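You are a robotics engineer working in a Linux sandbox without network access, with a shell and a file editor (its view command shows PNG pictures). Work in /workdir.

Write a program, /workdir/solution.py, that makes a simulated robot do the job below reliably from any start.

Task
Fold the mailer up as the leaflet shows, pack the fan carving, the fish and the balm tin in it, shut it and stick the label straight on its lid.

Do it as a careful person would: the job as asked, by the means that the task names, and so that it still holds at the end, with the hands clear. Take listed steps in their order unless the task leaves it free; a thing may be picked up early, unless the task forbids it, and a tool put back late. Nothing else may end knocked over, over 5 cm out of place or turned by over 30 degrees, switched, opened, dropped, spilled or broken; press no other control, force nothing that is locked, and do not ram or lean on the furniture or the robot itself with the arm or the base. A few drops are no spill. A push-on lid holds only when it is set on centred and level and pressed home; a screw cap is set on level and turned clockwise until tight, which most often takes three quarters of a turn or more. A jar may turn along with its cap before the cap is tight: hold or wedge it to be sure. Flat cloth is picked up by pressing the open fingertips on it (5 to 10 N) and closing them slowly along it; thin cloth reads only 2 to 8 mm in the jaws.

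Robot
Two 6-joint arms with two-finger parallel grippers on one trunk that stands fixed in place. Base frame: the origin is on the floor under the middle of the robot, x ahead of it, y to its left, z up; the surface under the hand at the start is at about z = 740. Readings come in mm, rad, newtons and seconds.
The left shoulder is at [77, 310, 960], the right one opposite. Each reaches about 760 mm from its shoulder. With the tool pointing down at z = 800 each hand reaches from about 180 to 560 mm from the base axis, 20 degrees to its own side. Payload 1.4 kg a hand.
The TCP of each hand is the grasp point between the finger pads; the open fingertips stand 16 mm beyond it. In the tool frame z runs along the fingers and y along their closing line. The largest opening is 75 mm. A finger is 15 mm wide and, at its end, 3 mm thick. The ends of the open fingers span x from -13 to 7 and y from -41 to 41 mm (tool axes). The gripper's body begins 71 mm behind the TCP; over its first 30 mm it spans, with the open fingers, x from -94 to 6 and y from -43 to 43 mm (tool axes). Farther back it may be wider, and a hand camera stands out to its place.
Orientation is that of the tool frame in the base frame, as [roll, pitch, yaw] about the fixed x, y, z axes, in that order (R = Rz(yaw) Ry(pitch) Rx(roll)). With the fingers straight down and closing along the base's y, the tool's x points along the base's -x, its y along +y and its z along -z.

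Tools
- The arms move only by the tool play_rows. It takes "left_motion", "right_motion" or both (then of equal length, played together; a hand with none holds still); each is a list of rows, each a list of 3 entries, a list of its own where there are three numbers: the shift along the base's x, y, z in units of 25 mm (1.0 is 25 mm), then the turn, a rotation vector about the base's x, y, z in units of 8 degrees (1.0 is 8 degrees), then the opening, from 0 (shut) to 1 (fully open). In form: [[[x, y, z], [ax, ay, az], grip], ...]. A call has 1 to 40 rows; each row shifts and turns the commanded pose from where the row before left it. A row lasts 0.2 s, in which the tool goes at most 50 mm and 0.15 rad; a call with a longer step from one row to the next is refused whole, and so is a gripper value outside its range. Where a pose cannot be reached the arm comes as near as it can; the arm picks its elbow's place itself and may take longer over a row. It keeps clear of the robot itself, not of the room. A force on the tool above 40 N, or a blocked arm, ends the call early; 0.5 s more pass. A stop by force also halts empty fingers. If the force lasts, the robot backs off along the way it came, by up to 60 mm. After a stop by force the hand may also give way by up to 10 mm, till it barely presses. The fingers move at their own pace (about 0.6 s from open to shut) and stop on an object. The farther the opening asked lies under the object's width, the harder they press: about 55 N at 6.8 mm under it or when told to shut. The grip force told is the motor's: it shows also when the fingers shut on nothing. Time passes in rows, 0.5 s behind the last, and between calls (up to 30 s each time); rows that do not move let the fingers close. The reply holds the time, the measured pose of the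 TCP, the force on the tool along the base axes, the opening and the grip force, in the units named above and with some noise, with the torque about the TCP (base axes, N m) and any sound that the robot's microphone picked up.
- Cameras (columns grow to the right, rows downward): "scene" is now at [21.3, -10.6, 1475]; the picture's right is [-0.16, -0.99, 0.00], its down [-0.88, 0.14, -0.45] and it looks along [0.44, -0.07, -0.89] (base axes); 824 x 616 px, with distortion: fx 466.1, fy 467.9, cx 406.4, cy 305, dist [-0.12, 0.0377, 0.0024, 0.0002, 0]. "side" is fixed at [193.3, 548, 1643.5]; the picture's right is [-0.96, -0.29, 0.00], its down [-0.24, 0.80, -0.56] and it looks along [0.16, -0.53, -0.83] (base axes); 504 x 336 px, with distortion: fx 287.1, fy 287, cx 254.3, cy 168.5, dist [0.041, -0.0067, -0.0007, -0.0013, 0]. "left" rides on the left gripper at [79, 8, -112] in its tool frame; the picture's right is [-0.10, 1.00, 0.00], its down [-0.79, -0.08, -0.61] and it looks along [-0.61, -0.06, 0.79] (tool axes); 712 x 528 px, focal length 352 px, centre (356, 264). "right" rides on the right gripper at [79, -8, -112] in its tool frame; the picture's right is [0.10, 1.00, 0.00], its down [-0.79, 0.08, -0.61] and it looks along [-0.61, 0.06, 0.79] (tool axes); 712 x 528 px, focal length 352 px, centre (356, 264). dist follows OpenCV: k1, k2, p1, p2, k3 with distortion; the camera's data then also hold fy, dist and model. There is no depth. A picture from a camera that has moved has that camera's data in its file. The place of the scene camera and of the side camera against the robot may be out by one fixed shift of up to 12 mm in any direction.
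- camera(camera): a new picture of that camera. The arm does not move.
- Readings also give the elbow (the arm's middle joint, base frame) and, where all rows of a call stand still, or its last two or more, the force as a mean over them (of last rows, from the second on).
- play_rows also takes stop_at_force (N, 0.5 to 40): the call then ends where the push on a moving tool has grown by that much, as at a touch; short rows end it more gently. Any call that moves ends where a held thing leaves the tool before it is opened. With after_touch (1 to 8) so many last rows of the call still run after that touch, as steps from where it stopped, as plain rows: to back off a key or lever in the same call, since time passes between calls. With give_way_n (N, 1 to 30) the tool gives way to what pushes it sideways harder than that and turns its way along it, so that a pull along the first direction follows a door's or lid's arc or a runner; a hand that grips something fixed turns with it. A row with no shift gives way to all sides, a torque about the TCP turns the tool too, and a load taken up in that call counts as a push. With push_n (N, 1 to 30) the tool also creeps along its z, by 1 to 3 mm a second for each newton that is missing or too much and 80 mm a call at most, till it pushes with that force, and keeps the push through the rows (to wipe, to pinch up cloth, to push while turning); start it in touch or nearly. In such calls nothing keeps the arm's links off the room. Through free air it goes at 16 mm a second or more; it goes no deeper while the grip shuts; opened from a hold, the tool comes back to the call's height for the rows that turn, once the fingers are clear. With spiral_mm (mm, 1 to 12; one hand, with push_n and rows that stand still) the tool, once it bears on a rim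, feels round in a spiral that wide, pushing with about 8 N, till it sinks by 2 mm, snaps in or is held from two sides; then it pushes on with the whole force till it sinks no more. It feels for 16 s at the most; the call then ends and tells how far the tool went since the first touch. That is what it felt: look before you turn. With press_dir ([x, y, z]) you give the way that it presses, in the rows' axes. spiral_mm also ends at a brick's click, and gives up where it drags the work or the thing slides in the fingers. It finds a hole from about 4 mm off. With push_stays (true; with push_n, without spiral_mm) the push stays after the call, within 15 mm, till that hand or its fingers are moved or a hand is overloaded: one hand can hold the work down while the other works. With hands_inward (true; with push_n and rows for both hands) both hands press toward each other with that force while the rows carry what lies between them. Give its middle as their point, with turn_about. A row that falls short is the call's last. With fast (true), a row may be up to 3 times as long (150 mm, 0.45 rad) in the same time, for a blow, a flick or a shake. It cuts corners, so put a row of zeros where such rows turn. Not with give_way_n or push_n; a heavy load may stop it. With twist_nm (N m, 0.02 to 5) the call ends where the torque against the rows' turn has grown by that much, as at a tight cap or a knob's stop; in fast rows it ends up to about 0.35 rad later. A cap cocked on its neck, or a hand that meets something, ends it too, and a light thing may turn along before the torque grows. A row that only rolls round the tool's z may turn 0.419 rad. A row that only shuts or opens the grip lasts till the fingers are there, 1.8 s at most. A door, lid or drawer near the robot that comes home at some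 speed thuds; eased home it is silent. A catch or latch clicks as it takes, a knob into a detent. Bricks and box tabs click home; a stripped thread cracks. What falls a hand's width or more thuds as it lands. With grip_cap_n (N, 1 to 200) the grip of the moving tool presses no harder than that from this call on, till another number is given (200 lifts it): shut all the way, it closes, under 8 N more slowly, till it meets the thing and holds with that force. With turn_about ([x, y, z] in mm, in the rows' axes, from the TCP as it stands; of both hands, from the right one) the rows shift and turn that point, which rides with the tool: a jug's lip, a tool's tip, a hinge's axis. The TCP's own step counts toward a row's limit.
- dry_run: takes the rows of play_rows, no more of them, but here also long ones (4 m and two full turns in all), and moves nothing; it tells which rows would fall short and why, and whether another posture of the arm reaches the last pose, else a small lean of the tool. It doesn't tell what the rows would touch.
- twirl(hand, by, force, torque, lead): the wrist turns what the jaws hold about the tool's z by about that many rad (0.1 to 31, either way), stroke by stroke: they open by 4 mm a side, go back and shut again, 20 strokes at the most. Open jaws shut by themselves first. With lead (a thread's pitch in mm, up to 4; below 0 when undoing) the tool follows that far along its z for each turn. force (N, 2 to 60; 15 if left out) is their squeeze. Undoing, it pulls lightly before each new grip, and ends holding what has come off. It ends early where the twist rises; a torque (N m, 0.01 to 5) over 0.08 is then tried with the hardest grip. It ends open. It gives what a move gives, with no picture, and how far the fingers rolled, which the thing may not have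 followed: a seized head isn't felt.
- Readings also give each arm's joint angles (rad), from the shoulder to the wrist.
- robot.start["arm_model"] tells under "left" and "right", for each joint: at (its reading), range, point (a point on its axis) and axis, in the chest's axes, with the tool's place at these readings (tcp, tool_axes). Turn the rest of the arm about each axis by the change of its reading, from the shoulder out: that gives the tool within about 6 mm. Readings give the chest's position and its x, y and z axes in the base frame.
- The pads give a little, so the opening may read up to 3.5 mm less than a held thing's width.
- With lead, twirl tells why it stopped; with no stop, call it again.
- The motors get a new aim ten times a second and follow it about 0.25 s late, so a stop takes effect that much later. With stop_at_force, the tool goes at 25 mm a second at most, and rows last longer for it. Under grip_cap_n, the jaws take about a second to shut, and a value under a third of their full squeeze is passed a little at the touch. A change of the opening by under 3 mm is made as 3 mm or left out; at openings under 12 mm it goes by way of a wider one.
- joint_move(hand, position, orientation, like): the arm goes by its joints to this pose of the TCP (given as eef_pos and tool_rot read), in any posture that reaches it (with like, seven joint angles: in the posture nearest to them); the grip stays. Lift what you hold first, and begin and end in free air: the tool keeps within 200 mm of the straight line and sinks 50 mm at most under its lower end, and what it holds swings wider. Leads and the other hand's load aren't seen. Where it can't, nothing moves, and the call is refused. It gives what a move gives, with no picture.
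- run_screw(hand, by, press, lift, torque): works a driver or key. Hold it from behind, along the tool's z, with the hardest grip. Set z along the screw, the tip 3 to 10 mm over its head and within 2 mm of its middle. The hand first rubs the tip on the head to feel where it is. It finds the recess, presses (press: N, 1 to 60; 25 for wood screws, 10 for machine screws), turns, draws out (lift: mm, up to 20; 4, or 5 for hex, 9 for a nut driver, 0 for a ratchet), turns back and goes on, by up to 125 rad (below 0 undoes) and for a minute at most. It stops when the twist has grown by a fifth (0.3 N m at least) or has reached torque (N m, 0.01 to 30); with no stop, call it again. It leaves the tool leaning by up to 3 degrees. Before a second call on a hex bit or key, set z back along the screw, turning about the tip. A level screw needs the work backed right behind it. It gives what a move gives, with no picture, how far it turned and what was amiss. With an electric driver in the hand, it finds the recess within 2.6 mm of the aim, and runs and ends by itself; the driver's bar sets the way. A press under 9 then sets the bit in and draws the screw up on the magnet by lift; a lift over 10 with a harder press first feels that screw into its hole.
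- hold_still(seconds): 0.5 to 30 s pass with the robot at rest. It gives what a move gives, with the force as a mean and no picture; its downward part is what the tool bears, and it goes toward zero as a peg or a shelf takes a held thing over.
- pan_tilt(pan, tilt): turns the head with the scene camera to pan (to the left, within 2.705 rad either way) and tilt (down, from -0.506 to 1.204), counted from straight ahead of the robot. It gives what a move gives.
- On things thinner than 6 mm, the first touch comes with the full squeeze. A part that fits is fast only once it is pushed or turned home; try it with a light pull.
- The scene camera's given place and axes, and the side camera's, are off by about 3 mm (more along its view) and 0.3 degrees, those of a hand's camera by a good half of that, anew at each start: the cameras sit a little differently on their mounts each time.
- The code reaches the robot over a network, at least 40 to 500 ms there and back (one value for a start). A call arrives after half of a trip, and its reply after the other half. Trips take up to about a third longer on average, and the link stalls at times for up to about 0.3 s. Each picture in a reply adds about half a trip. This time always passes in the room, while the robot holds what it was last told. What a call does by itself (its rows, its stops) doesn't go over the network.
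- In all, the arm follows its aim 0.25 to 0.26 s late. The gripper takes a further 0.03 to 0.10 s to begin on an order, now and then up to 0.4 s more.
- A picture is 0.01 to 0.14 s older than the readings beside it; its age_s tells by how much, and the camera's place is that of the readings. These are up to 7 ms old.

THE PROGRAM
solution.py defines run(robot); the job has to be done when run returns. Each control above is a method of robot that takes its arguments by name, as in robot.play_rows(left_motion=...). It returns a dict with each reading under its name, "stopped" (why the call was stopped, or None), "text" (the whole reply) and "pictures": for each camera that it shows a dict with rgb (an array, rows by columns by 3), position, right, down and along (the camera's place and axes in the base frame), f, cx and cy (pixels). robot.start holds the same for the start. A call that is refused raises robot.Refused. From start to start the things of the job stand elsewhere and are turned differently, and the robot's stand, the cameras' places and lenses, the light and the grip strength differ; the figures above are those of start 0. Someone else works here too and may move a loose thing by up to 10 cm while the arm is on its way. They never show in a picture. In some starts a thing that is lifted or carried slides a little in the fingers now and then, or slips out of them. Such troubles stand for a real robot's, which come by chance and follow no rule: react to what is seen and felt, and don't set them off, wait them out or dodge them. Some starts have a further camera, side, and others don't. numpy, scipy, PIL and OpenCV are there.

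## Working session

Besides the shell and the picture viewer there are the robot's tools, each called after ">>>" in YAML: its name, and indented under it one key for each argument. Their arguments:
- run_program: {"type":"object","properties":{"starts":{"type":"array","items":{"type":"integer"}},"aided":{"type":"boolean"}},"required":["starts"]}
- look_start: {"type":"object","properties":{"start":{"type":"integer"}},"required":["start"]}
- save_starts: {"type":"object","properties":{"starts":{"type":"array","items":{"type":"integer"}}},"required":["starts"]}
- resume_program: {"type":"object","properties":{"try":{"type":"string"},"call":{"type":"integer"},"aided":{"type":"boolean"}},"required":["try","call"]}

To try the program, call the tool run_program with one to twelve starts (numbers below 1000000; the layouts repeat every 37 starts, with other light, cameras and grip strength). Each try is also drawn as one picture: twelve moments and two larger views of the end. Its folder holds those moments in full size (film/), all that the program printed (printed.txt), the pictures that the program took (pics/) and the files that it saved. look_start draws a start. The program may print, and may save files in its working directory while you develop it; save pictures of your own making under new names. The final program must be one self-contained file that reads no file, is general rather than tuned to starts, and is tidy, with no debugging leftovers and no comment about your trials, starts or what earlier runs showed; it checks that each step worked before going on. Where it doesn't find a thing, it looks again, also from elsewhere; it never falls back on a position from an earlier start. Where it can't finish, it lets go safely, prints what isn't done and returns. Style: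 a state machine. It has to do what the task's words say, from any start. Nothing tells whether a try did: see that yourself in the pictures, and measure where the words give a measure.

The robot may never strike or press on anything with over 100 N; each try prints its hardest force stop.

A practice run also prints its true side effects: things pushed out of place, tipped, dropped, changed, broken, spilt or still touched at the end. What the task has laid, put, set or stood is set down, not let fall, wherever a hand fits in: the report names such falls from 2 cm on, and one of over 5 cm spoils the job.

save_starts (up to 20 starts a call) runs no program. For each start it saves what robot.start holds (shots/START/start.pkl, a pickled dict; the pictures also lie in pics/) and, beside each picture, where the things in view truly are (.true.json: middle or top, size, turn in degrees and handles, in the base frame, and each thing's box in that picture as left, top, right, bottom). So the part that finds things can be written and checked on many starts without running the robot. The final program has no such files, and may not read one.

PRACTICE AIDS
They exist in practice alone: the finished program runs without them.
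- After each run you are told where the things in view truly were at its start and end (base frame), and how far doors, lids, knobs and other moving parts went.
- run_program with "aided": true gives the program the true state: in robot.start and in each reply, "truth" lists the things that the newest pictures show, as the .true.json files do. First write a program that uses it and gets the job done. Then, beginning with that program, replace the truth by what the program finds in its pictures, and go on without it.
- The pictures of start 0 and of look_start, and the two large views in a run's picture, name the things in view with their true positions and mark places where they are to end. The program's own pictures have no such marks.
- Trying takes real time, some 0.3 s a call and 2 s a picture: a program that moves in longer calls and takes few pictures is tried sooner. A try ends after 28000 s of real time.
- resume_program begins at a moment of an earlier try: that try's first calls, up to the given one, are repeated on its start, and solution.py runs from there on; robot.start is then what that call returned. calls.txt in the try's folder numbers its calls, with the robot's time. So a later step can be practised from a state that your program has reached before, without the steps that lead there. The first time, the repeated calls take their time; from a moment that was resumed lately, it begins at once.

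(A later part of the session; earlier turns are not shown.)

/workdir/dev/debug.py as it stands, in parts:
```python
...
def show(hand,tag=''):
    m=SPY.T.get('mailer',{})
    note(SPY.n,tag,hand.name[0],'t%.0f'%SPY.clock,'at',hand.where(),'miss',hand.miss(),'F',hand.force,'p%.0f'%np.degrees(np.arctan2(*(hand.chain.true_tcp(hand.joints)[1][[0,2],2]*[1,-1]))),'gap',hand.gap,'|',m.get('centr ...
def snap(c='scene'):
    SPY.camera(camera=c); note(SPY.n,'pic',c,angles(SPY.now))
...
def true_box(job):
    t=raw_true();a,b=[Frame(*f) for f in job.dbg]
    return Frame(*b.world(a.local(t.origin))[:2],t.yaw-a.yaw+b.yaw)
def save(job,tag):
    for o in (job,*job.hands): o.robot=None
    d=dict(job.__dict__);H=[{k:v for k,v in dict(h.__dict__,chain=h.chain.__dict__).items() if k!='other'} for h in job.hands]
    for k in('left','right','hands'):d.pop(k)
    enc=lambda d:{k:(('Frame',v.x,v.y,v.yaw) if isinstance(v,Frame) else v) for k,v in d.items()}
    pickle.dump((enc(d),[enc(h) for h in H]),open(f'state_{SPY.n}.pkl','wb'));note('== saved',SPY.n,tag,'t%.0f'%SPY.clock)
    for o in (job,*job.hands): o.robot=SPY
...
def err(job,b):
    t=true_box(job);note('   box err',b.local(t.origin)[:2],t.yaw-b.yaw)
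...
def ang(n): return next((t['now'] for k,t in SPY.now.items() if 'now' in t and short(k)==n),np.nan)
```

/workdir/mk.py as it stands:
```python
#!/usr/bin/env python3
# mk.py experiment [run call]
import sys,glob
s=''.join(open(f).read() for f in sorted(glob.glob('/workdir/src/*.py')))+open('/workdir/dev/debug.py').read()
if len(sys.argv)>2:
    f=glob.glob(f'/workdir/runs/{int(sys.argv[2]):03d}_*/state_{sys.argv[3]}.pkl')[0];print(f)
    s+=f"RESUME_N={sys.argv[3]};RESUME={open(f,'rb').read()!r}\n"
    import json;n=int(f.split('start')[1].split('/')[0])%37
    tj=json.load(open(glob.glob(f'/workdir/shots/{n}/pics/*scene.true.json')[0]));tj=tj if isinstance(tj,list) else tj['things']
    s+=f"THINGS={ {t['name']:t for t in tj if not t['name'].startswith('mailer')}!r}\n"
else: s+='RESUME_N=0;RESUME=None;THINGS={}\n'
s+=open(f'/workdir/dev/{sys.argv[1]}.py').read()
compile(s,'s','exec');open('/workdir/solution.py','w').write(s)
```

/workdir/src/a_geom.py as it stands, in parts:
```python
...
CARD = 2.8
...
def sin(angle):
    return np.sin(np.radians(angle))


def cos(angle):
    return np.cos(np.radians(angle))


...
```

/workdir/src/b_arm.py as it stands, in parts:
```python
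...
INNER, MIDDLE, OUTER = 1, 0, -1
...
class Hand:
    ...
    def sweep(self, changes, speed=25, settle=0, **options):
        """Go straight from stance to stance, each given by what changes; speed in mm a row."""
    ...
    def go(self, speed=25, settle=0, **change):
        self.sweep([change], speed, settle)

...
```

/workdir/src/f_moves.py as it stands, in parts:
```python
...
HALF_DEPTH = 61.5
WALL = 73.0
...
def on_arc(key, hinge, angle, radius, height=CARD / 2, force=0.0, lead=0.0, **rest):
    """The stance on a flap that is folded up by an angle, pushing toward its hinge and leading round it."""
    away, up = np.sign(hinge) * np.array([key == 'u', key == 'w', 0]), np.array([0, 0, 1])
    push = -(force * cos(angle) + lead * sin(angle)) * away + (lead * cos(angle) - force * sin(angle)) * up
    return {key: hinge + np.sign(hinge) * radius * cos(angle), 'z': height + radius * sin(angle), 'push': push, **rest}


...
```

```bash
cd /workdir && cat src/d_box.py src/f_moves.py src/h_job.py dev/debug.py dev/x6.py
```

```text
# ---------------------------------------------------------------- the mailer with its folds

def make_panels():
    """Each panel's parent, the way from its hinge to its free edge, the hinge's distance, its outline."""
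    def both(half):
        return half + [(u, -v) for u, v in half[::-1]]

    panels = {
        'floor': (None, (1, 0), 0, both([(-61.5, 98.2), (61.5, 98.2)])),
        'front': ('floor', (-1, 0), 61.5, both([(-61.5, 95), (-134.5, 95)])),
        'back': ('floor', (1, 0), 61.5, both([(61.5, 95), (134.6, 95)])),
        'lid': ('back', (1, 0), 134.6, both([(134.6, 87.3), (254.4, 87.3)])),
        'tuck': ('lid', (1, 0), 254.4, both([(254.4, 83), (302, 83), (316, 77), (322, 63)]))}
    ear = [(64.5, 95), (64.5, 152.5), (116, 152.5), (129.5, 129.5), (132, 95)]
    wing = [(137, 87.3), (140.3, 103), (149, 118), (165, 135), (187.5, 150.8), (225, 150.8), (247.3, 87.3)]
    for hand, side in ('left ', 1), ('right ', -1):
        for name, parent, outline in (
                ('front ear', 'front', [(-u, v) for u, v in ear]), ('back ear', 'back', ear), ('wing', 'lid', wing),
                ('outer', 'floor', [(-63, 98.2), (-63, 171.3), (63, 171.3), (63, 98.2)]),
                ('top', hand + 'outer', [(-59, 171.3), (-59, 178.2), (59, 178.2), (59, 171.3)]),
                ('inner', hand + 'top', [(-59, 178.2), (-56.5, 250), (56.5, 250), (59, 178.2)])):
            panels[hand + name] = parent, (0, side), outline[0][1], [(u, v * side) for u, v in outline]
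    return panels


PANELS = make_panels()


def fold(frame, angles):
    """Each panel's axes and origin when the mailer lies at a frame, folded by these angles."""
    poses = {None: (frame.axes, frame.origin + [0, 0, CARD / 2])}
    for name, (parent, (du, dv), distance, _) in PANELS.items():
        axes, origin = poses[parent]
        hinge, bent = np.array([du, dv, 0]) * distance, axes @ turn(np.array([dv, -du, 0]) * angles.get(name, 0))
        poses[name] = bent, origin + (axes - bent) @ hinge
    return poses


# ---------------------------------------------------------------- folding moves

HALF_DEPTH = 61.5
WALL = 73.0
EAR_HINGE, EAR = 95.0, 57.5
SIDE_HINGE, SIDE_EDGE, ROLL_HINGE = 98.2, 250.0, 175.0
NO_PUSH = (0, 0, 0)


def press_down(hand, force=22, against=(0, 0), height=CARD):
    """Set the fingertips on what lies under them and leave them pressing."""
    hand.sweep([dict(z=height + 9), dict(z=height - 1, speed=4), dict(push=(0, 0, 3 - force)),
                dict(push=(*against, 3 - force))])


def feel_table(hand):
    """Lower the working point on the table, and give the height at which it touches."""
    hand.sweep([dict(z=7), dict(z=0, speed=3), dict(push=(0, 0, -6))])
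    return hand.where()[2]


def on_arc(key, hinge, angle, radius, height=CARD / 2, force=0.0, lead=0.0, **rest):
    """The stance on a flap that is folded up by an angle, pushing toward its hinge and leading round it."""
    away, up = np.sign(hinge) * np.array([key == 'u', key == 'w', 0]), np.array([0, 0, 1])
    push = -(force * cos(angle) + lead * sin(angle)) * away + (lead * cos(angle) - force * sin(angle)) * up
    return {key: hinge + np.sign(hinge) * radius * cos(angle), 'z': height + radius * sin(angle), 'push': push, **rest}


def lift_by_edge(hand, hinge, length, angle, force=14):
    """Raise a flat flap by the friction of a fingertip against its edge, and let it spring back."""
    hand.go(w=hinge + length + 6, z=14, push=NO_PUSH)
    table = feel_table(hand)
    show(hand, 'table %.1f' % table)
    hand.sweep([dict(w=hinge + length + 6 * (1 - share), z=table, push=(0, -force * share, -down))
                for share, down in ((0.2, 4), (0.4, 5), (0.6, 5), (0.8, 6), (1, 6), (1, 7), (1, 7), (1, 4))]
               + [on_arc('w', hinge, a, length, table + 1.5 * (a > 0), force)
                  for a in np.r_[0, 2, 5, np.linspace(10, angle, 9)]])
    show(hand, 'lifted')
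    hand.sweep([on_arc('w', hinge, angle - 6, length + 12, table)], speed=8)
    show(hand, 'released')
    return table


def start_side(hand, box):
    """Bend a side's inner wall up so far that a finger gets under it."""
    hand.fly(box, u=0, w=250, z=90, roll=4, gap=70, finger=OUTER)
    lift_by_edge(hand, ROLL_HINGE, SIDE_EDGE - ROLL_HINGE, 85)


def crease_ear(hand, box, u):
    """Fold an ear over on its flat wall, so far that it springs back to upright."""
    hand.fly(box, u=u, w=160, z=80, roll=4, pitch=-14 * (u < 0), gap=60, finger=OUTER)
    table = lift_by_edge(hand, EAR_HINGE, EAR, 68)
    hand.sweep([dict(w=160, z=50, roll=15, gap=30), dict(w=158, z=table + 4, roll=22),
                dict(w=140, z=table + 6, speed=8), dict(w=128, z=16, speed=8), dict(w=112, z=28, speed=8),
                dict(w=95, z=38, speed=8)])
    show(hand, 'ear90')
    hand.sweep([on_arc('w', EAR_HINGE, a, 41, roll=25, gap=20) for a in (115, 140, 154, 162)], speed=10)
    show(hand, 'ear165')
    hand.sweep([on_arc('w', EAR_HINGE, a, 44) for a in (130, 100, 75)] + [dict(z=90, w=130, roll=10)], speed=16)


def on_back_ear(wall, pitch, up=37, out=30, floor=0):
    """The stance on a back ear, so far up its wall and out from it; wall and floor slope by these angles."""
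    height = 2 * HALF_DEPTH * sin(floor) + up * sin(wall) + out * cos(wall)
    return dict(u=HALF_DEPTH * (2 * cos(floor) - 1) + up * cos(wall) - out * sin(wall),
                z=height + CARD / 2 - FINGERTIP_HALF_WIDTH * abs(sin(pitch)), pitch=pitch)


def grip_back_ear(hand, box, wall, pitch):
    hand.fly(box, w=EAR_HINGE + 3, gap=40, **on_back_ear(wall, pitch, up=60, out=90))
    hand.sweep([dict(speed=16, **on_back_ear(wall, pitch)), dict(w=EAR_HINGE)])
    hand.go(gap=0)
    show(hand, 'ear gripped')


def turn_back_wall(hand, start, end):
    """Take the back wall, by its gripped ear, from one pair of wall and floor slopes to another."""
    lean = hand.stance['pitch'] - start[0]
    hand.sweep([on_back_ear(wall, wall + lean, floor=floor) for wall, floor in np.linspace(start, end, 12)], settle=1)
    show(hand, 'wall turned')


def leave_back_ear(hand, wall):
    hand.go(gap=35, push=NO_PUSH)
    hand.go(**on_back_ear(wall, max(wall - 40, 0), up=70, out=75))


def raise_front_wall(hand, rest):
    """Take the front wall's raised edge on a pad, push the wall upright and pinch it."""
    depth = WALL * sin(rest) - 6

    def by_edge(angle, force):
        return on_arc('u', -HALF_DEPTH, angle, WALL, CARD / 2 - depth + np.interp(angle, (rest, 70), (0, 5)), force,
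                      gap=np.interp(angle, (30, 85), (70, 20)), roll=0)

    hand.sweep([dict(u=-141, gap=70, finger=INNER, speed=25), dict(z=7, speed=14), by_edge(rest, 3)]
               + [by_edge(a, 3 * cos(a)) for a in np.linspace(rest, 90, 9)], speed=8)
    show(hand, 'front90')
    hand.sweep([dict(u=-HALF_DEPTH + 2, finger=MIDDLE, gap=12), dict(z=40, roll=-1)], speed=8)
    hand.go(gap=0)
    show(hand, 'front pinched')

# ---------------------------------------------------------------- the job

SURVEY = [dict(u=10, w=60, z=130, heading=20, pitch=-10), dict(u=20, w=110, z=110, heading=85),
          dict(u=10, w=70, z=70, heading=100, roll=-20), dict(u=30, w=120, z=80, heading=65, pitch=20),
          dict(u=20, w=110, z=90, heading=40, roll=25), dict(u=10, w=90, z=80, roll=35),
          dict(u=30, w=50, z=70, pitch=15), dict(u=10, w=0, z=70, heading=-30, roll=-10, pitch=-15)]


class Job:
    """The states of the job. Each does one step, checks it, and names the state that follows."""

    def __init__(self, robot):
        self.robot = robot
        self.left, self.right = self.hands = [Hand(robot, name, robot.start) for name in ('left', 'right')]
        self.left.other, self.right.other = self.right, self.left
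        self.box = None
        self.scene_pose = None

    def scene(self):
        view = View(self.robot.camera(camera='scene')['pictures']['scene'])
        if self.scene_pose:
            view.place, view.axes = self.scene_pose
        return view

    def park(self):
        for hand in self.hands:
            hand.park()

    def find_blank(self):
        """Find the blank, and take the scene camera's sight of it as the measure of all places."""
        self.park()
        for pan, tilt in (-0.1, 1.08), (-0.4, 1.0), (0.3, 1.0):
            self.robot.pan_tilt(pan=pan, tilt=tilt)
            view = self.scene()
            self.box = search_blank(view, Frame(350, 400 * pan), 240, 60, cell=3.0)
            place = view.place
            if len(settle_view(view, self.box, (8, 4, 3), [30, 30, 8, 0.3, 0.3, 5])[0]) > 110:
                self.scene_pose = view.place, view.axes
                return
        raise Failed('the blank is not in sight')

    def locate_blank(self):
        view = self.scene()
        rough = search_blank(view, self.box, 130, 40, cell=3.0)
        if len(settle_view(view, rough, (8, 4, 3), [30, 30, 0, 0, 0, 5])[0]) < 80:
            raise Failed('the blank is not in sight')
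        place, axes = self.scene_pose
        back = axes @ view.axes.T
        self.box = Frame(*(place + back @ (rough.origin - view.place))[:2], rough.yaw + turn_of(back)[2])

    def survey(self, hand):
        """Learn an arm's errors from its camera's pictures of the blank."""
        sightings, before = [], self.box
        square = Frame(np.clip(self.box.x, 310, 380), self.box.y)
        for stance in SURVEY:
            hand.fly(square, **stance)
            view = hand.look()
            hide_shut_fingers(view, hand.side)
            carry_view(view, search_blank(view, self.box, 60, 12, blur=2), self.box)
            if len(settle_view(view, self.box, (15, 8, 4, 3), [30, 30, 30, 8, 8, 8])[0]) > 40:
                sightings.append((view, view.place, view.axes))
                misses = fit_arm(hand, sightings)
        hand.fly(square, u=0, w=100, z=160)
        hand.park()
        self.locate_blank()
        note('survey', len(sightings), misses, hand.chain.offsets, hand.chain.shift, self.box.origin - before.origin)
        if len(sightings) < 5 or np.sort(misses)[4] > 5 or np.linalg.norm(self.box.origin - before.origin) > 2:
            raise Failed(f'the {hand.name} arm is not calibrated')


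# ======== development harness
import pickle, os, time, traceback, glob
np.set_printoptions(precision=1, suppress=True, linewidth=220)
_out=open('out.txt','w')
def note(*a): print(*[round(x,1) if isinstance(x,(float,np.floating)) else x for x in a],file=_out,flush=True)
SHORT={'front wall':'F','back wall':'B','lid':'L','outer wall':'o','wall top':'t','inner wall':'i','front ear':'fe','back ear':'be','lid wing':'w'}
def short(n):
    n=n[7:]
    for s in('left ','right '):
        if n.startswith(s): return s[0].upper()+SHORT.get(n[len(s):],n[len(s):])
    return SHORT.get(n,n)
class Spy:
    def __init__(s,r,n=0): s._r=r; s.n=n; s.start=r.start; s.Refused=r.Refused; s.T={}; s.now={}; s.clock=0; s.see(r.start); s.log=[]
    def see(s,rep):
        s.now={t['name']:t for t in rep.get('truth') or []}; s.T.update(s.now); s.clock=rep.get('clock',s.clock)
    def __getattr__(s,k):
        f=getattr(s._r,k)
        def g(**kw):
            s.n+=1; rep=f(**kw); s.see(rep)
            if rep.get('stopped'): note('  STOP',s.n,rep['stopped'])
            snd={x:rep[x] for x in rep if 'sound' in x or 'heard' in x}
            if snd: note('  SOUND',s.n,snd)
            elif any(w in rep['text'] for w in ('click','thud','crack')): note('  TEXT',s.n,[l for l in rep['text'].split('\n') if any(w in l for w in ('click','thud','crack'))])
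            if k=='camera':
                c=kw['camera'];p=rep['pictures'][c];cv2.imwrite(f'c{s.n:03d}_{c}.png',p['rgb'][:,:,::-1]);rep=dict(rep,cam=dict({x:v for x,v in p.items() if x!='rgb'},name=c))
            if k!='dry_run': s.log.append((s.n,k,{x:v for x,v in rep.items() if x!='pictures'}))
            return rep
        return g
def angles(T): return ' '.join(f"{short(n)}={t['now']:.0f}" for n,t in T.items() if 'now' in t and abs(t['now'])>0.5)
def show(hand,tag=''):
    m=SPY.T.get('mailer',{})
    note(SPY.n,tag,hand.name[0],'t%.0f'%SPY.clock,'at',hand.where(),'miss',hand.miss(),'F',hand.force,'p%.0f'%np.degrees(np.arctan2(*(hand.chain.true_tcp(hand.joints)[1][[0,2],2]*[1,-1]))),'gap',hand.gap,'|',m.get('centre'),m.get('yaw'),m.get('tilt'),angles(SPY.now))
def snap(c='scene'):
    SPY.camera(camera=c); note(SPY.n,'pic',c,angles(SPY.now))
PIV={'mailer':(0,0),'mailer right outer wall':(0,-98.3),'mailer left outer wall':(0,98.3),'mailer back wall':(61.5,0),'mailer front wall':(-61.5,0)}
def raw_true():
    T=SPY.now
    A=np.array([complex(*v) for n,v in PIV.items() if n in T]);B=np.array([complex(*T[n].get('pivot',T[n]['centre'])[:2]) for n in PIV if n in T])
    r=((B-B.mean())*np.conj(A-A.mean())).sum()+3000*np.exp(1j*np.radians(T['mailer']['yaw']+90));r/=abs(r);c=B.mean()-r*A.mean()
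    return Frame(c.real,c.imag,np.degrees(np.angle(r)))
def true_box(job):
    t=raw_true();a,b=[Frame(*f) for f in job.dbg]
    return Frame(*b.world(a.local(t.origin))[:2],t.yaw-a.yaw+b.yaw)
def save(job,tag):
    for o in (job,*job.hands): o.robot=None
    d=dict(job.__dict__);H=[{k:v for k,v in dict(h.__dict__,chain=h.chain.__dict__).items() if k!='other'} for h in job.hands]
    for k in('left','right','hands'):d.pop(k)
    enc=lambda d:{k:(('Frame',v.x,v.y,v.yaw) if isinstance(v,Frame) else v) for k,v in d.items()}
    pickle.dump((enc(d),[enc(h) for h in H]),open(f'state_{SPY.n}.pkl','wb'));note('== saved',SPY.n,tag,'t%.0f'%SPY.clock)
    for o in (job,*job.hands): o.robot=SPY
def load(job,blob):
    d,H=pickle.loads(blob)
    dec=lambda d:{k:(Frame(*v[1:]) if isinstance(v,tuple) and v and isinstance(v[0],str) and v[0]=='Frame' else v) for k,v in d.items()}
    job.__dict__.update(dec(d))
    for h,x in zip(job.hands,H): h.chain.__dict__.update(x.pop('chain'));h.__dict__.update(dec(x))
    for o in (job,*job.hands): o.robot=SPY
from scipy.spatial import cKDTree
def _hexa(a,b,n):
    (x0,x1,y0,y1,z0),(X0,X1,Y0,Y1,z1)=a,b
    g=np.stack(np.meshgrid(*[np.linspace(0,1,k) for k in n],indexing='ij'),-1).reshape(-1,3);g=g[((g==0)|(g==1)).any(1)];i,j,k=g.T
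    return np.c_[(x0+(x1-x0)*i)*(1-k)+(X0+(X1-X0)*i)*k,(y0+(y1-y0)*j)*(1-k)+(Y0+(Y1-Y0)*j)*k,z0+(z1-z0)*k]
_FING=_hexa((-9.5,5.5,0,3,16),(-90,5.5,0,22,-58),(12,2,16));_FING=np.r_[_FING,_hexa((-90,5.5,0,22,-58),(-90,5.5,0,22,-71),(10,3,2))]
_BODY=np.r_[_hexa((-94,6,-43,43,-71),(-94,6,-43,43,-88),(10,9,2)),[(-44+33*cos(a),33*sin(a),z) for a in range(0,360,30) for z in range(-90,-170,-15)]]
_BALL=unit(np.random.default_rng(0).normal(size=(60,3)))
def cloud(h,joints,gap):
    tcp,ax=h.chain.true_tcp(joints);f=_FING+[0,gap/2,0]
    cam=np.r_[_BALL[:30]*16+[79,8*h.side,-112],np.linspace([0,0,-112],[79,8*h.side,-112],8)]
    P,S=h.chain.links(joints+h.chain.offsets)[:2];P=P+h.chain.shift
    parts=dict(finger=np.r_[f,f*[1,-1,1]]@ax.T+tcp,body=_BODY@ax.T+tcp,cam=cam@ax.T+tcp,block=np.r_[_BALL*36+P[4]+S[4]*58,_BALL*30+P[4]*.6+P[3]*.4+S[4]*40],wrist=np.r_[_BALL*40+P[4],_BALL*42+P[3],_BALL*35+P[3]*.75+P[2]*.25])
    return np.concatenate(list(parts.values())),np.repeat(list(parts),[len(v) for v in parts.values()])
WORLD={}
def box_dist(P,fr,lo,hi):
    q=fr.local(P);d=np.maximum(lo-q,q-hi);return np.where(d.max(1)>0,np.linalg.norm(np.maximum(d,0),axis=1),d.max(1))
LONG={'front wall':'front','back wall':'back','outer wall':'outer','wall top':'top','inner wall':'inner','lid wing':'wing','tuck flap':'tuck','lid flap':'tuck'}
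def true_angles(T=None):
    A={}
    for n,t in (T or SPY.T).items():
        if 'now' in t:
            n=n[7:]
            for a,b in LONG.items(): n=n.replace(a,b)
            A[n]=t['now']
    return A
def _fill(o):
    o=np.array(o,np.float32);g=np.stack(np.meshgrid(*[np.linspace(a,b,int((b-a)/5)+2) for a,b in zip(o.min(0),o.max(0))]),-1).reshape(-1,2)
    g=np.r_[g[[cv2.pointPolygonTest(o,tuple(map(float,p)),True)>-0.1 for p in g]],o];return np.c_[g,g[:,0]*0]
_PAN={n:_fill(p[3]) for n,p in PANELS.items() if n!='floor'}
def card_cloud():
    ps=fold(true_box(JOB),true_angles());return np.concatenate([p@ps[n][0].T+ps[n][1] for n,p in _PAN.items()]),np.repeat(list(_PAN),[len(p) for p in _PAN.values()])
_play=Hand.play
def play(h,steps,other=(),**o):
    Q,qn=cloud(h.other,h.other.joints,h.other.gap);tree=cKDTree(Q);best={}
    if WORLD and 'mailer' in SPY.now: C,cn=card_cloud();ct=cKDTree(C)
    else: ct=None
    for k,(j,g,_) in enumerate(steps):
        P,pn=cloud(h,j,g);d,i=tree.query(P,distance_upper_bound=40);m=d.argmin()
        c={'hand':(d[m],k,pn[m],qn[min(i[m],len(qn)-1)])}
        for n,b in WORLD.items(): d=box_dist(P,*b);c[n]=(d.min(),k,pn[d.argmin()])
        d=np.where(pn!='finger',P[:,2]-TABLE,99);c['table']=(d.min(),k,pn[d.argmin()])
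        if ct: far=np.linalg.norm(P-P[np.r_[0,len(_FING)]].mean(0),axis=1)>np.hypot(62,g/2);d,i=ct.query(P[far],distance_upper_bound=20);m=d.argmin();c['card']=(d[m]+7,k,pn[far][m],cn[min(i[m],len(cn)-1)])
        for n,v in c.items(): best[n]=min(best.get(n,v),v)
    for n,v in best.items():
        if v[0]<12 and not(other and n=='hand'): note('  NEAR',SPY.n+2,h.name,n,'%.0f'%v[0],'step %d/%d'%(v[1],len(steps)),*v[2:])
    _play(h,steps,other,**o)
Hand.play=play
def set_world(job):
    a,b=[Frame(*f) for f in job.dbg];T=job.__dict__.setdefault('things',THINGS)
    fr=lambda n:Frame(*b.world(a.local(T[n]['centre']))[:2],T[n]['yaw']+90)
    if 'label' in T: WORLD['feeder']=fr('label'),np.array([-20,-59,0]),np.array([100,59,75]);WORLD['label']=fr('label'),np.array([-45,-30,72]),np.array([45,30,76])
    if 'fish' in T: WORLD['tray']=fr('fish'),np.array([-125,-65,0]),np.array([125,65,9])
def run(robot):
    global SPY,JOB
    SPY=Spy(robot,RESUME_N)
    if 'left_eef_pos' not in SPY.start: SPY.start=SPY.hold_still(seconds=0.5)
    JOB=job=Job(SPY)
    if RESUME: load(job,RESUME);set_world(job)
    else: job.things=dict(SPY.T)
    try: experiment(job)
    except Exception: note(traceback.format_exc()[-900:]);snap()
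    pickle.dump(SPY.log,open('log.pkl','wb'))
def err(job,b):
    t=true_box(job);note('   box err',b.local(t.origin)[:2],t.yaw-b.yaw)
def level(hand):
    hand.sweep([dict(z=12),dict(z=2,speed=3),dict(push=(0,0,-4))]);show(hand,'touch')
    hand.chain.tip[2]+=hand.where()[2]-CARD+0.7
def ang(n): return next((t['now'] for k,t in SPY.now.items() if 'now' in t and short(k)==n),np.nan)
def experiment(job):
    L,R=job.hands;b=true_box(job)
    for H,W in ((R,L),(L,R)):
        H.fly(b,u=-10,w=48,z=90,heading=85,pitch=30,gap=74)
        press_down(H,20,(0,-4));show(H,'hold')
        crease_ear(W,true_box(job),-84);show(W,'ear done');err(job,b)
        H.sweep([dict(push=NO_PUSH),dict(z=90),dict(w=120)]);b=true_box(job)
    R.go(w=180,z=130,heading=20,pitch=0);snap()
    save(job,'ears')
    b=true_box(job)
    grip_back_ear(L,b,0,6)
    turn_back_wall(L,(0,0),(20,2))
    g=Frame(345,b.y+10,0);L.carry(g);show(L,'moved');err(job,g)
    turn_back_wall(L,(20,2),(40,1));err(job,g)
    grip_back_ear(R,true_box(job),40,7);leave_back_ear(L,40);L.go(w=170,u=0,z=150,pitch=10)
    g=Frame(372,b.y+15,0);R.carry(g);show(R,'moved');err(job,g)
    save(job,'relay');b=true_box(job)
    L.fly(b,u=-102,w=35,z=100,heading=90,pitch=15,gap=30);press_down(L,12);show(L,'hold')
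    turn_back_wall(R,(40,1),(84,54));show(L);snap();turn_back_wall(R,(84,54),(55,22))
    L.sweep([dict(push=NO_PUSH),dict(z=50)])
    turn_back_wall(R,(55,22),(45,0));err(job,g)
    save(job,'tilted');L.frame=true_box(job)
    raise_front_wall(L,ang('F'));snap()
    save(job,'pinched')
    turn_back_wall(R,(45,0),(88,0));snap()
    R.go(push=(-3,0,-8));show(R,'pin')
    L.go(gap=40);show(L,'open');L.go(z=110);show(R);snap()
    save(job,'pinned')
```

```bash
cd /workdir && cat src/c_flat.py dev/x4.py dev/x5.py dev/x7.py; cat runs/037*/out.txt; ls runs/037*
```

```text
# ---------------------------------------------------------------- the flat blank

OUTLINE = [(322, 0), (322, 63), (319.3, 73), (312, 80.3), (302, 83), (255, 83), (255, 88),
           (247.3, 88), (225, 150.8), (187.5, 150.8), (165, 135), (149, 118), (140.3, 103),
           (137, 88.5), (133, 95), (129.5, 129.5), (116, 152.5), (63, 152.5), (63, 173), (59, 173),
           (56.5, 250), (-56.5, 250), (-59, 173), (-63, 173), (-63, 152.5), (-116, 152.5),
           (-129.5, 129.5), (-132, 96), (-134.5, 96), (-134.5, 12)]
CREASES = [((61.5, 0), (61.5, 92)), ((-61.5, 0), (-61.5, 92)), ((134.6, 0), (134.6, 84)),
           ((254.4, 0), (254.4, 80)), ((-15, 98.2), (15, 98.2)), ((68, 95), (128, 95)),
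           ((-68, 95), (-128, 95)), ((142, 87.3), (244, 87.3))]


def blank_marks(spacing=12):
    """Points on the blank's outline and creases, their normals, and which are creases."""
    marks = []
    for crease, lines in enumerate((zip(OUTLINE, OUTLINE[1:]), CREASES)):
        for start, end in np.array(list(lines), float):
            along = unit(end - start)
            count = int(np.linalg.norm(end - start) / spacing + 0.3)
            for index in range(count):
                u, v = start + (end - start) * (index + 0.5) / count
                if not (v > 249 and 16 < abs(u) < 49):
                    marks += [(u, v * side, CARD, along[1], -along[0] * side, 0, crease)
                              for side in (1, -1)]
    marks = np.array(marks)
    return marks[:, :3], marks[:, 3:6], marks[:, 6] > 0


MARKS, NORMALS, IS_CREASE = blank_marks()


def search_blank(view, near, reach, swing, cell=2.0, blur=1.2):
    """The frame, within reach and swing of another, where the blank's outline fits best."""
    rim, span = int(350 / cell), int(reach / cell)
    plan = cv2.GaussianBlur(view.plan(view.shade, near, (rim + span) * cell, cell, CARD), (0, 0), blur)
    slope = np.nan_to_num(np.stack(np.gradient(plan)))
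    slope /= np.hypot(*slope) + 0.02
    best = -np.inf, None
    for yaw in np.arange(-swing, swing + 0.1, 1.0):
        axes = turn([0, 0, yaw])
        cells = np.rint(MARKS[~IS_CREASE] @ axes.T / cell).astype(int) + rim
        score = np.zeros((2 * span + 1,) * 2, np.float32)
        for (row, column, _), (du, dv, _) in zip(cells, (NORMALS[~IS_CREASE] @ axes.T).tolist()):
            patch = slope[:, row:row + 2 * span + 1, column:column + 2 * span + 1]
            score += du * patch[0] + dv * patch[1]
        if score.max() > best[0]:
            row, column = np.unravel_index(score.argmax(), score.shape)
            best = score.max(), near.moved((row - span) * cell, (column - span) * cell, yaw)
    return best[1]


def match_marks(view, frame, reach):
    """Marks of the blank found within reach: their places, their pixels, their normals there."""
    points, normals = frame.world(MARKS), NORMALS @ frame.axes.T
    alongs = np.cross([0, 0, 1], normals)
    sight = view.place - points
    rim_seen = np.maximum((sight * normals).sum(1) / sight[:, 2] * CARD, 0)
    window, across = np.arange(-6, 6.1, 0.5), np.arange(-reach - 6, reach + 6.1, 0.5)
    strips = (points[:, None, None] + across[:, None, None] * normals[:, None, None]
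              + np.linspace(-5, 5, 9)[:, None] * alongs[:, None, None])
    profiles = view.read(view.shade, strips).mean(2)
    pixels = view.project(points)
    crossing = unit(view.project(points + alongs) - pixels)[:, ::-1] * [1, -1]
    scale = np.abs(((view.project(points + normals) - pixels) * crossing).sum(1))
    usable = np.isfinite(profiles).all(1) & (sight @ view.axes[:, 2] < -20) & (scale > 0.33)
    found, shifts = [], []
    for index in np.flatnonzero(usable):
        blur = 1.27 / scale[index]
        if IS_CREASE[index]:
            model = -0.12 * np.exp(-window**2 / (8 + blur**2))
        else:
            model = 0.5 * erf((window - rim_seen[index]) / blur) - 0.4 * erf(window / blur)
        model -= model.mean()
        cuts = np.lib.stride_tricks.sliding_window_view(profiles[index], len(window))
        cuts = cuts - cuts.mean(1, keepdims=True)
        fit = cuts @ unit(model) / np.sqrt((cuts**2).sum(1) + 0.1 * model @ model)
        top = fit.argmax()
        if fit[top] > 0.55 and 0 < top < len(fit) - 1:
            before, peak, after = fit[top - 1:top + 2]
            found.append(index)
            shifts.append((top + 0.5 * (before - after) / (before - 2 * peak + after)) / 2 - reach)
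    seen = points[found] + normals[found] * np.array(shifts)[:, None]
    return points[found], view.project(seen), crossing[found]


def mark_errors(view, matches):
    points, pixels, crossing = matches
    return ((view.project(points) - pixels) * crossing).sum(1)


def settle_view(view, frame, reaches, looseness):
    """Move a view's camera until it sees the blank at the frame; give the marks that agree."""
    place, axes, change = view.place, view.axes, np.zeros(6)

    def errors(change, matches):
        shift, spin = np.split(change * looseness, 2)
        view.place = frame.origin + shift + turn([0, 0, spin[2]]) @ (place - frame.origin)
        view.axes = turn(spin) @ axes
        return np.r_[mark_errors(view, matches), change * 0.5]

    for reach in reaches:
        matches = match_marks(view, frame, reach)
        for loss, scale in ('soft_l1', 0.5), ('cauchy', reach / 6):
            change = least_squares(errors, change, loss=loss, f_scale=scale, args=(matches,)).x
        agree = np.abs(errors(change, matches)[:-6]) < 1
    return [part[agree] for part in matches]


def carry_view(view, seen, true):
    """Move a view's camera along the table so that what it saw at one frame lies at another."""
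    view.place, view.axes = true.world(seen.local(view.place)), true.axes @ seen.axes.T @ view.axes


def hide_shut_fingers(view, side):
    outline = np.array([(354, 203), (375, 245), (455, 345), (460, 385), (522, 385), (522, 528),
                        (150, 528), (150, 398), (240, 398), (255, 325), (335, 245)])
    outline = (outline - (356, 264)) * (-side, 1) * view.lens[0, 0] / 352 + view.lens[:2, 2]
    mask = cv2.fillPoly(np.zeros(view.shade.shape, np.uint8), [outline.astype(np.int32)], 1)
    view.shade[cv2.dilate(mask, np.ones((17, 17))) > 0] = np.nan


def fit_arm(hand, sightings):
    """Set the arm's joint offsets and base shift so that its camera's sightings agree."""
    chain = hand.chain

    def errors(values):
        chain.offsets, chain.shift = values[:6], values[6:]
        misses = [values / [3, 3, 3, 5, 5, 6, 15, 15, 10]]
        for view, place, axes in sightings:
            hand.place_view(view)
            ahead = [0, 0, 170]
            misses += [view.place + view.axes @ ahead - place - axes @ ahead,
                       3 * turn_of(view.axes @ axes.T)]
        return np.concatenate(misses)

    result = least_squares(errors, np.r_[chain.offsets, chain.shift], loss='soft_l1')
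    return np.linalg.norm(errors(result.x)[9:].reshape(-1, 6), axis=1)

def drag(job,box,goal):
    L,R=job.hands
    for H in job.hands:
        H.fly(box,u=0,w=135,z=45,gap=30)
        if not hasattr(H,'lev'): level(H);H.lev=1
        else: H.sweep([dict(z=12),dict(z=3,speed=3)])
        p=[0,135*H.side,0];d=unit(goal.world(p)-box.world(p))@goal.axes*H.mirror
        H.go(z=CARD,push=(0,0,-7));show(H,'down')
        H.stance['push']=d*5-[0,0,7]
    L.carry(goal,True);show(L);show(R);err(job,goal)
    for H in job.hands:
        u,w,z=H.where();H.sweep([dict(u=u,w=w,push=(0,0,-2)),dict(z=10,push=NO_PUSH),dict(z=60)])
    err(job,goal)
def experiment(job):
    L,R=job.hands;box=job.box
    drag(job,true_box(job),Frame(300,box.y+10,-20))
    drag(job,true_box(job),Frame(305,box.y,0));b=true_box(job)
    for H,W in ((L,R),(R,L)):
        H.fly(b,u=45,w=48,z=90,heading=85,pitch=30,gap=74)
        press_down(H,24);show(H,'hold')
        start_side(W,true_box(job));err(job,b)
        crease_back_ear(W,true_box(job));show(W,'ear done');snap();err(job,b)
        H.sweep([dict(push=NO_PUSH),dict(z=90),dict(w=120)]);b=true_box(job)
    save(job,'ears')
def trial(hand,u,hinge,length,roll,rate,force,names):
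    key='w'
    hand.go(u=u,w=hinge+length+6,z=70,roll=roll,push=NO_PUSH,gap=70)
    hand.go(z=14)
    table=feel_table(hand)
    sideways=np.array([0,-force,0])
    hand.sweep([{key: hinge + (length + 6 * (1 - share)), 'z': table, 'push': sideways * share - [0, 0, down]}
                for share, down in ((0.2, 4), (0.4, 5), (0.6, 6), (0.8, 7), (1, 8), (1, 8), (1, 4))]
               + [on_arc(key, hinge, a, length, table+2, force) for a in (0,2,5,9)])
    note(hand.name,names,roll,rate,force,'table',table)
    for a in range(13,76,6):
        hand.sweep([on_arc(key, hinge, a, length, table+2, force,roll=roll+rate*(a-9))])
        t=sum(ang(n) for n in names);p=hand.where()-[0,hinge,0]
        note('   ',a,'flap',t,'radial %.1f normal %.1f'%(p[1]*cos(t)+p[2]*sin(t),p[2]*cos(t)-p[1]*sin(t)),'u',p[0],hand.force)
        if t<a-18: break
    hand.sweep([on_arc(key, hinge, a, length + 12, table),dict(z=90,roll=4)])
def experiment(job):
    L,R=job.hands;b=true_box(job)
    H,W=R,L
    H.fly(b,u=55,w=50,z=60,heading=85,pitch=30,gap=74);level(H);press_down(H)
    W.fly(b,u=88,w=160,z=70,roll=4,gap=74,finger=OUTER)
    trial(W,88,EAR_HINGE,EAR,4,0,14,['Lbe'])
    trial(W,0,ROLL_HINGE,75,4,-0.5,10,['Lt','Li'])
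    H.sweep([dict(push=NO_PUSH),dict(z=20),dict(u=-40,pitch=20)]);press_down(H)
    trial(W,-88,EAR_HINGE,EAR,4,0.5,10,['Lfe'])
def experiment(job):
    L,R=job.hands;b=true_box(job)
    L.fly(b,u=30,w=20,z=110,heading=88,pitch=38,gap=30);L.go(u=38,z=30);press_down(L,16,(-3,0));show(L,'hold')
    crease_front_wall(R,true_box(job),18);show(R,'front done');show(L);snap();err(job,b)
    save(job,'front')
    L.sweep([dict(push=NO_PUSH),dict(z=15),dict(w=45,u=10,pitch=28)]);press_down(L,14);show(L,'hold')
    crease_front_ear(R,true_box(job));show(R,'ear done');snap();err(job,b)
    L.sweep([dict(push=NO_PUSH),dict(z=110),dict(w=120)])
    R.fly(b,u=20,w=45,z=110,heading=88,pitch=32,gap=30);press_down(R,14);show(R,'hold')
    crease_front_ear(L,true_box(job));show(L,'ear done');snap();err(job,b)
    R.sweep([dict(push=NO_PUSH),dict(z=110),dict(w=120)])
    save(job,'ear')
148 hold r t182 at [-12.8  48.9   1.3] miss [-2.8  0.9 -0.5] F [-1.9 -7.8 28.9] p4 gap 73.6 | [305.0, -125.0, 741.0] -93.0 0 Lbe=83 Rbe=85 Rt=4 Li=32 Lt=6
154 table -0.4 l t187 at [-83.3 158.   -0.4] miss [ 0.7 -0.5 -0.4] F [-1.   1.1 10.4] p-14 gap 59.6 | [305.0, -125.0, 741.0] -93.0 0 Lt=6 Li=32 Rbe=85 Rt=4
156 lifted l t192 at [-83.  121.1  50.7] miss [ 1.   4.5 -3.8] F [-3.8  7.8  4.6] p-14 gap 59.9 | [305.0, -125.0, 741.0] -93.0 0 Lfe=61 Rbe=85 Rt=4 Lt=6 Li=32
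158 released l t193 at [-81.8 129.8  59.7] miss [ 2.2  2.2 -1.2] F [ 3.4 -3.9 -1.7] p-14 gap 59.6 | [305.0, -125.0, 741.0] -93.0 0 Lfe=27 Rbe=85 Rt=4 Lt=6 Li=32
160 ear90 l t197 at [-83.5  99.4  35.3] miss [ 0.5  4.4 -2.7] F [-3.3  5.1  0.2] p-16 gap 30.3 | [305.0, -125.0, 741.0] -93.0 0 Lfe=82 F=1 Rbe=85 Rt=4 Lt=6 Li=32
162 ear165 l t199 at [-83.9  57.5  14.2] miss [0.1 1.5 0.1] F [-4.1  4.9  3.3] p-17 gap 19.6 | [305.0, -125.0, 741.0] -93.0 0 Lfe=163 Rbe=85 Rt=4 Lt=6 Ri=35
164 ear done l t202 at [-83.2 128.4  89.8] miss [ 0.8 -1.6 -0.2] F [ 0.5 -0.8 -3.3] p-15 gap 19.6 | [305.0, -125.0, 741.0] -93.0 0 Lfe=84 Rbe=85 Rt=4 Lt=6 Li=32
   box err [0.2 0.2] 0.2
170 hold l t210 at [-11.6  48.6   1.4] miss [-1.6  0.6 -0.4] F [-5.   9.  24.4] p0 gap 74.0 | [305.0, -125.0, 741.0] -93.0 0 Lfe=84 Ri=35 Lbe=83 Rt=4 Lt=6 Rbe=85
176 table -0.0 r t217 at [-84.6 158.8  -0. ] miss [-0.6  0.3 -0. ] F [ 0.  -1.5  5.7] p-14 gap 59.9 | [305.0, -125.0, 741.0] -93.0 0 Rt=4 Lfe=84 Ri=35 Lbe=83 Lt=6
178 lifted r t222 at [-82.1 117.9  53.9] miss [ 1.9  1.4 -0.9] F [-0.1 -2.3 -0.6] p-13 gap 60.3 | [305.0, -125.0, 741.0] -93.0 0 Rfe=69 Lfe=84 Lbe=83 Lt=6 Rt=4 Li=32
180 released r t223 at [-84.4 127.3  60.9] miss [-0.4 -0.4 -0.4] F [ 3.3  0.7 -1.4] p-14 gap 59.9 | [305.0, -125.0, 741.0] -93.0 0 Rfe=32 Lfe=84 Lbe=83 Lt=6 Rt=4 Ri=35
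182 ear90 r t227 at [-83.3  98.5  37.7] miss [ 0.7  3.5 -0.3] F [ 0.3 -1.9 -2.7] p-14 gap 30.0 | [305.0, -125.0, 741.0] -93.0 0 Rfe=90 Lfe=84 F=1 Lbe=83 Lt=6 Rt=4 Ri=35
  NEAR 184 right card 9 step 5/6 finger right front ear
184 ear165 r t229 at [-84.6  57.5  14.4] miss [-0.6  1.5  0.3] F [-2.6 -1.9  3.1] p-14 gap 20.0 | [305.0, -125.0, 741.0] -93.0 0 Rfe=165 Lfe=84 Lbe=83 Lt=6 Li=32 Rt=4
186 ear done r t232 at [-83.1 129.4  91.6] miss [ 0.9 -0.6  1.6] F [ 1.8 -1.  -1.9] p-14 gap 20.0 | [305.0, -125.0, 741.0] -93.0 0 Rfe=84 Lfe=84 Lbe=83 Lt=6 Ri=35 Rt=4
   box err [0.3 0. ] 0.2
191 pic scene Li=32 Lt=6 Lfe=84 Lbe=83 Rfe=84 Ri=35 Rt=4
== saved 191 ears t236
197 ear gripped l t244 at [98.9 95.5 31.4] miss [0.4 0.5 0.8] F [-4.7  5.3  1.5] p6 gap 2.2 | [306.0, -125.0, 741.0] -92.0 0 Lbe=90 Lt=6 Rfe=84 Li=32 Ri=35 Rt=4
199 wall turned l t247 at [85.4 95.2 42.5] miss [-0.5  0.2 -0.8] F [ 5.  -5.4 -0.8] p25 gap 2.2 | [304.0, -124.0, 743.0] -92.0 1 Lbe=90 B=18 Lt=6 Rfe=84 Li=32 Ri=35 Rt=4
201 moved l t249 at [81.4 94.6 42.7] miss [-4.5 -0.4 -0.6] F [-5.4  5.4  2.4] p25 gap 2.2 | [327.0, -116.0, 743.0] -90.0 2 Lbe=90 B=17 Lt=6 Li=32 Rfe=84 Ri=35 Lfe=83
   box err [-8.3 -1.1] -0.4
203 wall turned l t252 at [67.9 93.9 44.3] miss [-2.6 -1.1 -0.6] F [ 0.7 -2.3  2.1] p45 gap 2.2 | [329.0, -116.0, 741.0] -91.0 0 Lbe=90 B=39 Lt=6 Li=32 Rfe=84 Lfe=83 Ri=35
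   box err [-7.1 -0.9] -1.1
209 ear gripped r t258 at [70.3 95.2 48.3] miss [-0.3  0.2  1.1] F [-5.4 -1.8  1.7] p7 gap 2.2 | [329.0, -116.0, 742.0] -91.0 0 Lbe=90 Rbe=91 B=39 Lt=6 Rt=4 Li=32
217 moved r t264 at [63.4 95.  48.9] miss [-7.1 -0.   1.6] F [-5.3 -1.2  1.5] p5 gap 2.2 | [355.0, -108.0, 742.0] -90.0 0 Rbe=90 B=37 Rt=4 Ri=35 Li=32 Lt=6 Lbe=83
   box err [-7.9  1.5] -0.0
== saved 217 relay t264
221 hold l t271 at [-102.2   36.1    2.8] miss [-0.2  1.1  1. ] F [ 0.4  0.9 15. ] p-0 gap 30.0 | [355.0, -108.0, 742.0] -90.0 0 Rbe=90 Lfe=83 B=37 Rt=4 Ri=35
223 wall turned r t275 at [-16.3  94.9 133.8] miss [-1.2 -0.1 -1.3] F [ 3.9  1.  -0.7] p50 gap 2.2 | [332.0, -108.0, 790.0] -90.0 51 Rbe=90 F=50 Lfe=83 B=31 Lo=1 Rt=4 Rfe=84
223  l t275 at [-102.1   36.2    3. ] miss [-0.1  1.2  1.2] F [-1.1  1.1 15.6] p-0 gap 30.0 | [332.0, -108.0, 790.0] -90.0 51 Rbe=90 F=50 Lfe=83 B=31 Lo=1 Rt=4 Rfe=84
224 pic scene Rbe=90 F=51 Lfe=83 B=31 Lo=1 Rfe=84 Ri=35
226 wall turned r t278 at [44.  95.7 91.4] miss [-5.2  0.7 -0.8] F [-4.8 -1.2  1.7] p21 gap 2.2 | [351.0, -108.0, 764.0] -89.0 21 Rbe=90 F=21 Lfe=83 B=32 Lo=1 Ri=35 Rfe=84
230 wall turned r t283 at [62.1 94.6 48.3] miss [-4.3 -0.4  1.1] F [-5.2 -0.9  1.5] p11 gap 2.2 | [357.0, -108.0, 741.0] -89.0 0 Rbe=90 Lfe=83 F=21 B=43 Ri=35 Rfe=84
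   box err [-5.5  2.2] 0.4
== saved 230 tilted t283
232 front90 l t290 at [-60.2  33.7  61. ] miss [ 1.3 -1.3  1.2] F [-1.8  2.   1.2] p-0 gap 20.0 | [367.0, -104.0, 742.0] -91.0 0 Rbe=89 Lfe=83 F=23 B=44 Ri=35 Rfe=84
236 front pinched l t292 at [-57.8  35.3  40.7] miss [1.7 0.3 0.7] F [-2.2  3.4  2.1] p1 gap 0.0 | [366.0, -104.0, 742.0] -91.0 0 Rbe=89 F=23 Lfe=83 B=44 Ri=35 Rfe=84
237 pic scene Rbe=89 F=23 Lfe=83 B=44 Rt=4 Ri=35 Rfe=84
== saved 237 pinched t292
  NEAR 239 right hand 10 step 9/13 block block
  NEAR 239 right card 10 step 9/13 cam right front ear
239 wall turned r t296 at [35.1 95.2 35.9] miss [2.2 0.2 2.6] F [ 2.4 -1.3  4.1] p55 gap 2.2 | [370.0, -106.0, 742.0] -92.0 0 Rbe=87 F=22 Lfe=83 Rt=4 Rfe=84 B=87 Ri=35 Lbe=83
240 pic scene Rbe=87 F=22 Lfe=83 Rfe=84 B=87 Ri=35 Lbe=83
  NEAR 242 right card 12 step 0/1 cam right front ear
242 pin r t297 at [33.5 95.5 34.5] miss [0.7 0.5 1.2] F [ 3.  -2.6  6.1] p55 gap 2.2 | [371.0, -106.0, 742.0] -92.0 0 Rbe=87 Lfe=83 F=22 Rfe=84 B=88 Ri=35 Lbe=83
244 open l t298 at [-62.1  40.1  39.5] miss [-2.6  5.1 -0.5] F [-3.   4.2  1.5] p1 gap 40.0 | [371.0, -106.0, 741.0] -92.0 0 Rbe=87 Lfe=83 F=22 Rfe=84 B=88 Ri=35 Lbe=83
246  r t300 at [33.5 95.5 34.6] miss [0.7 0.5 1.3] F [ 1.8 -2.5  3.9] p55 gap 2.2 | [370.0, -106.0, 741.0] -93.0 0 Rbe=87 Rfe=84 Lfe=83 B=88 Ri=35 F=22 Lbe=83
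247 pic scene Rbe=87 Rfe=84 Lfe=83 B=88 Ri=35 F=22 Lbe=83
== saved 247 pinned t300
c191_scene.png
c224_scene.png
c237_scene.png
c240_scene.png
c247_scene.png
calls.txt
film
film.png
log.pkl
out.txt
pics
printed.txt
solution.py
state_191.pkl
state_217.pkl
state_230.pkl
state_237.pkl
state_247.pkl
```

View /workdir/start0/pics/000_scene.png

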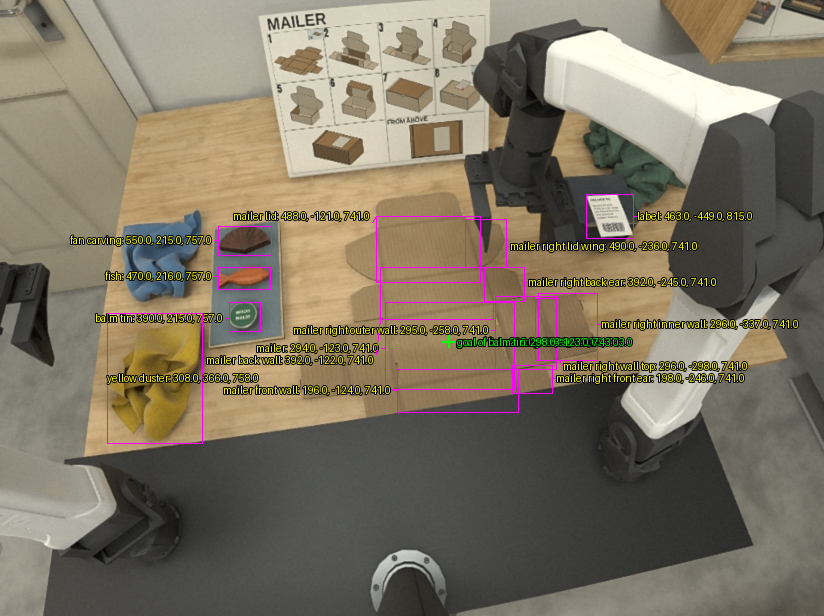

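```bash
cd /workdir && cat > dev/x7.py <<'E'
def experiment(job):
    L,R=job.hands;L.frame=true_box(job);rest=ang('F');hand=L
    depth = WALL * sin(rest) - 12
    def by_edge(angle, force):
        return on_arc('u', -HALF_DEPTH, angle, WALL, CARD / 2 - depth + np.interp(angle, (rest, 70), (0, 3)), force,
                      gap=np.interp(angle, (35, 85), (74, 20)), roll=0)
    L.sweep([dict(u=-140, gap=74, finger=INNER, speed=25), dict(z=13, speed=14)]);show(L,'down');err(job,L.frame)
    L.sweep([by_edge(rest,3)],speed=6);show(L,'touch');err(job,L.frame)
    for a in (28,36,45,55,70,90):
        L.sweep([by_edge(a,4*cos(a))],speed=8);show(L,a);err(job,L.frame)
    show(R)
    hand.sweep([dict(u=-HALF_DEPTH + 2, finger=MIDDLE, gap=12), dict(z=40, roll=-1)], speed=8)
    hand.go(gap=0);show(L,'pinched');snap()
    save(job,'pinched')
E
./mk.py x7 37 230
```

```text
/workdir/runs/037_start28/state_230.pkl
```

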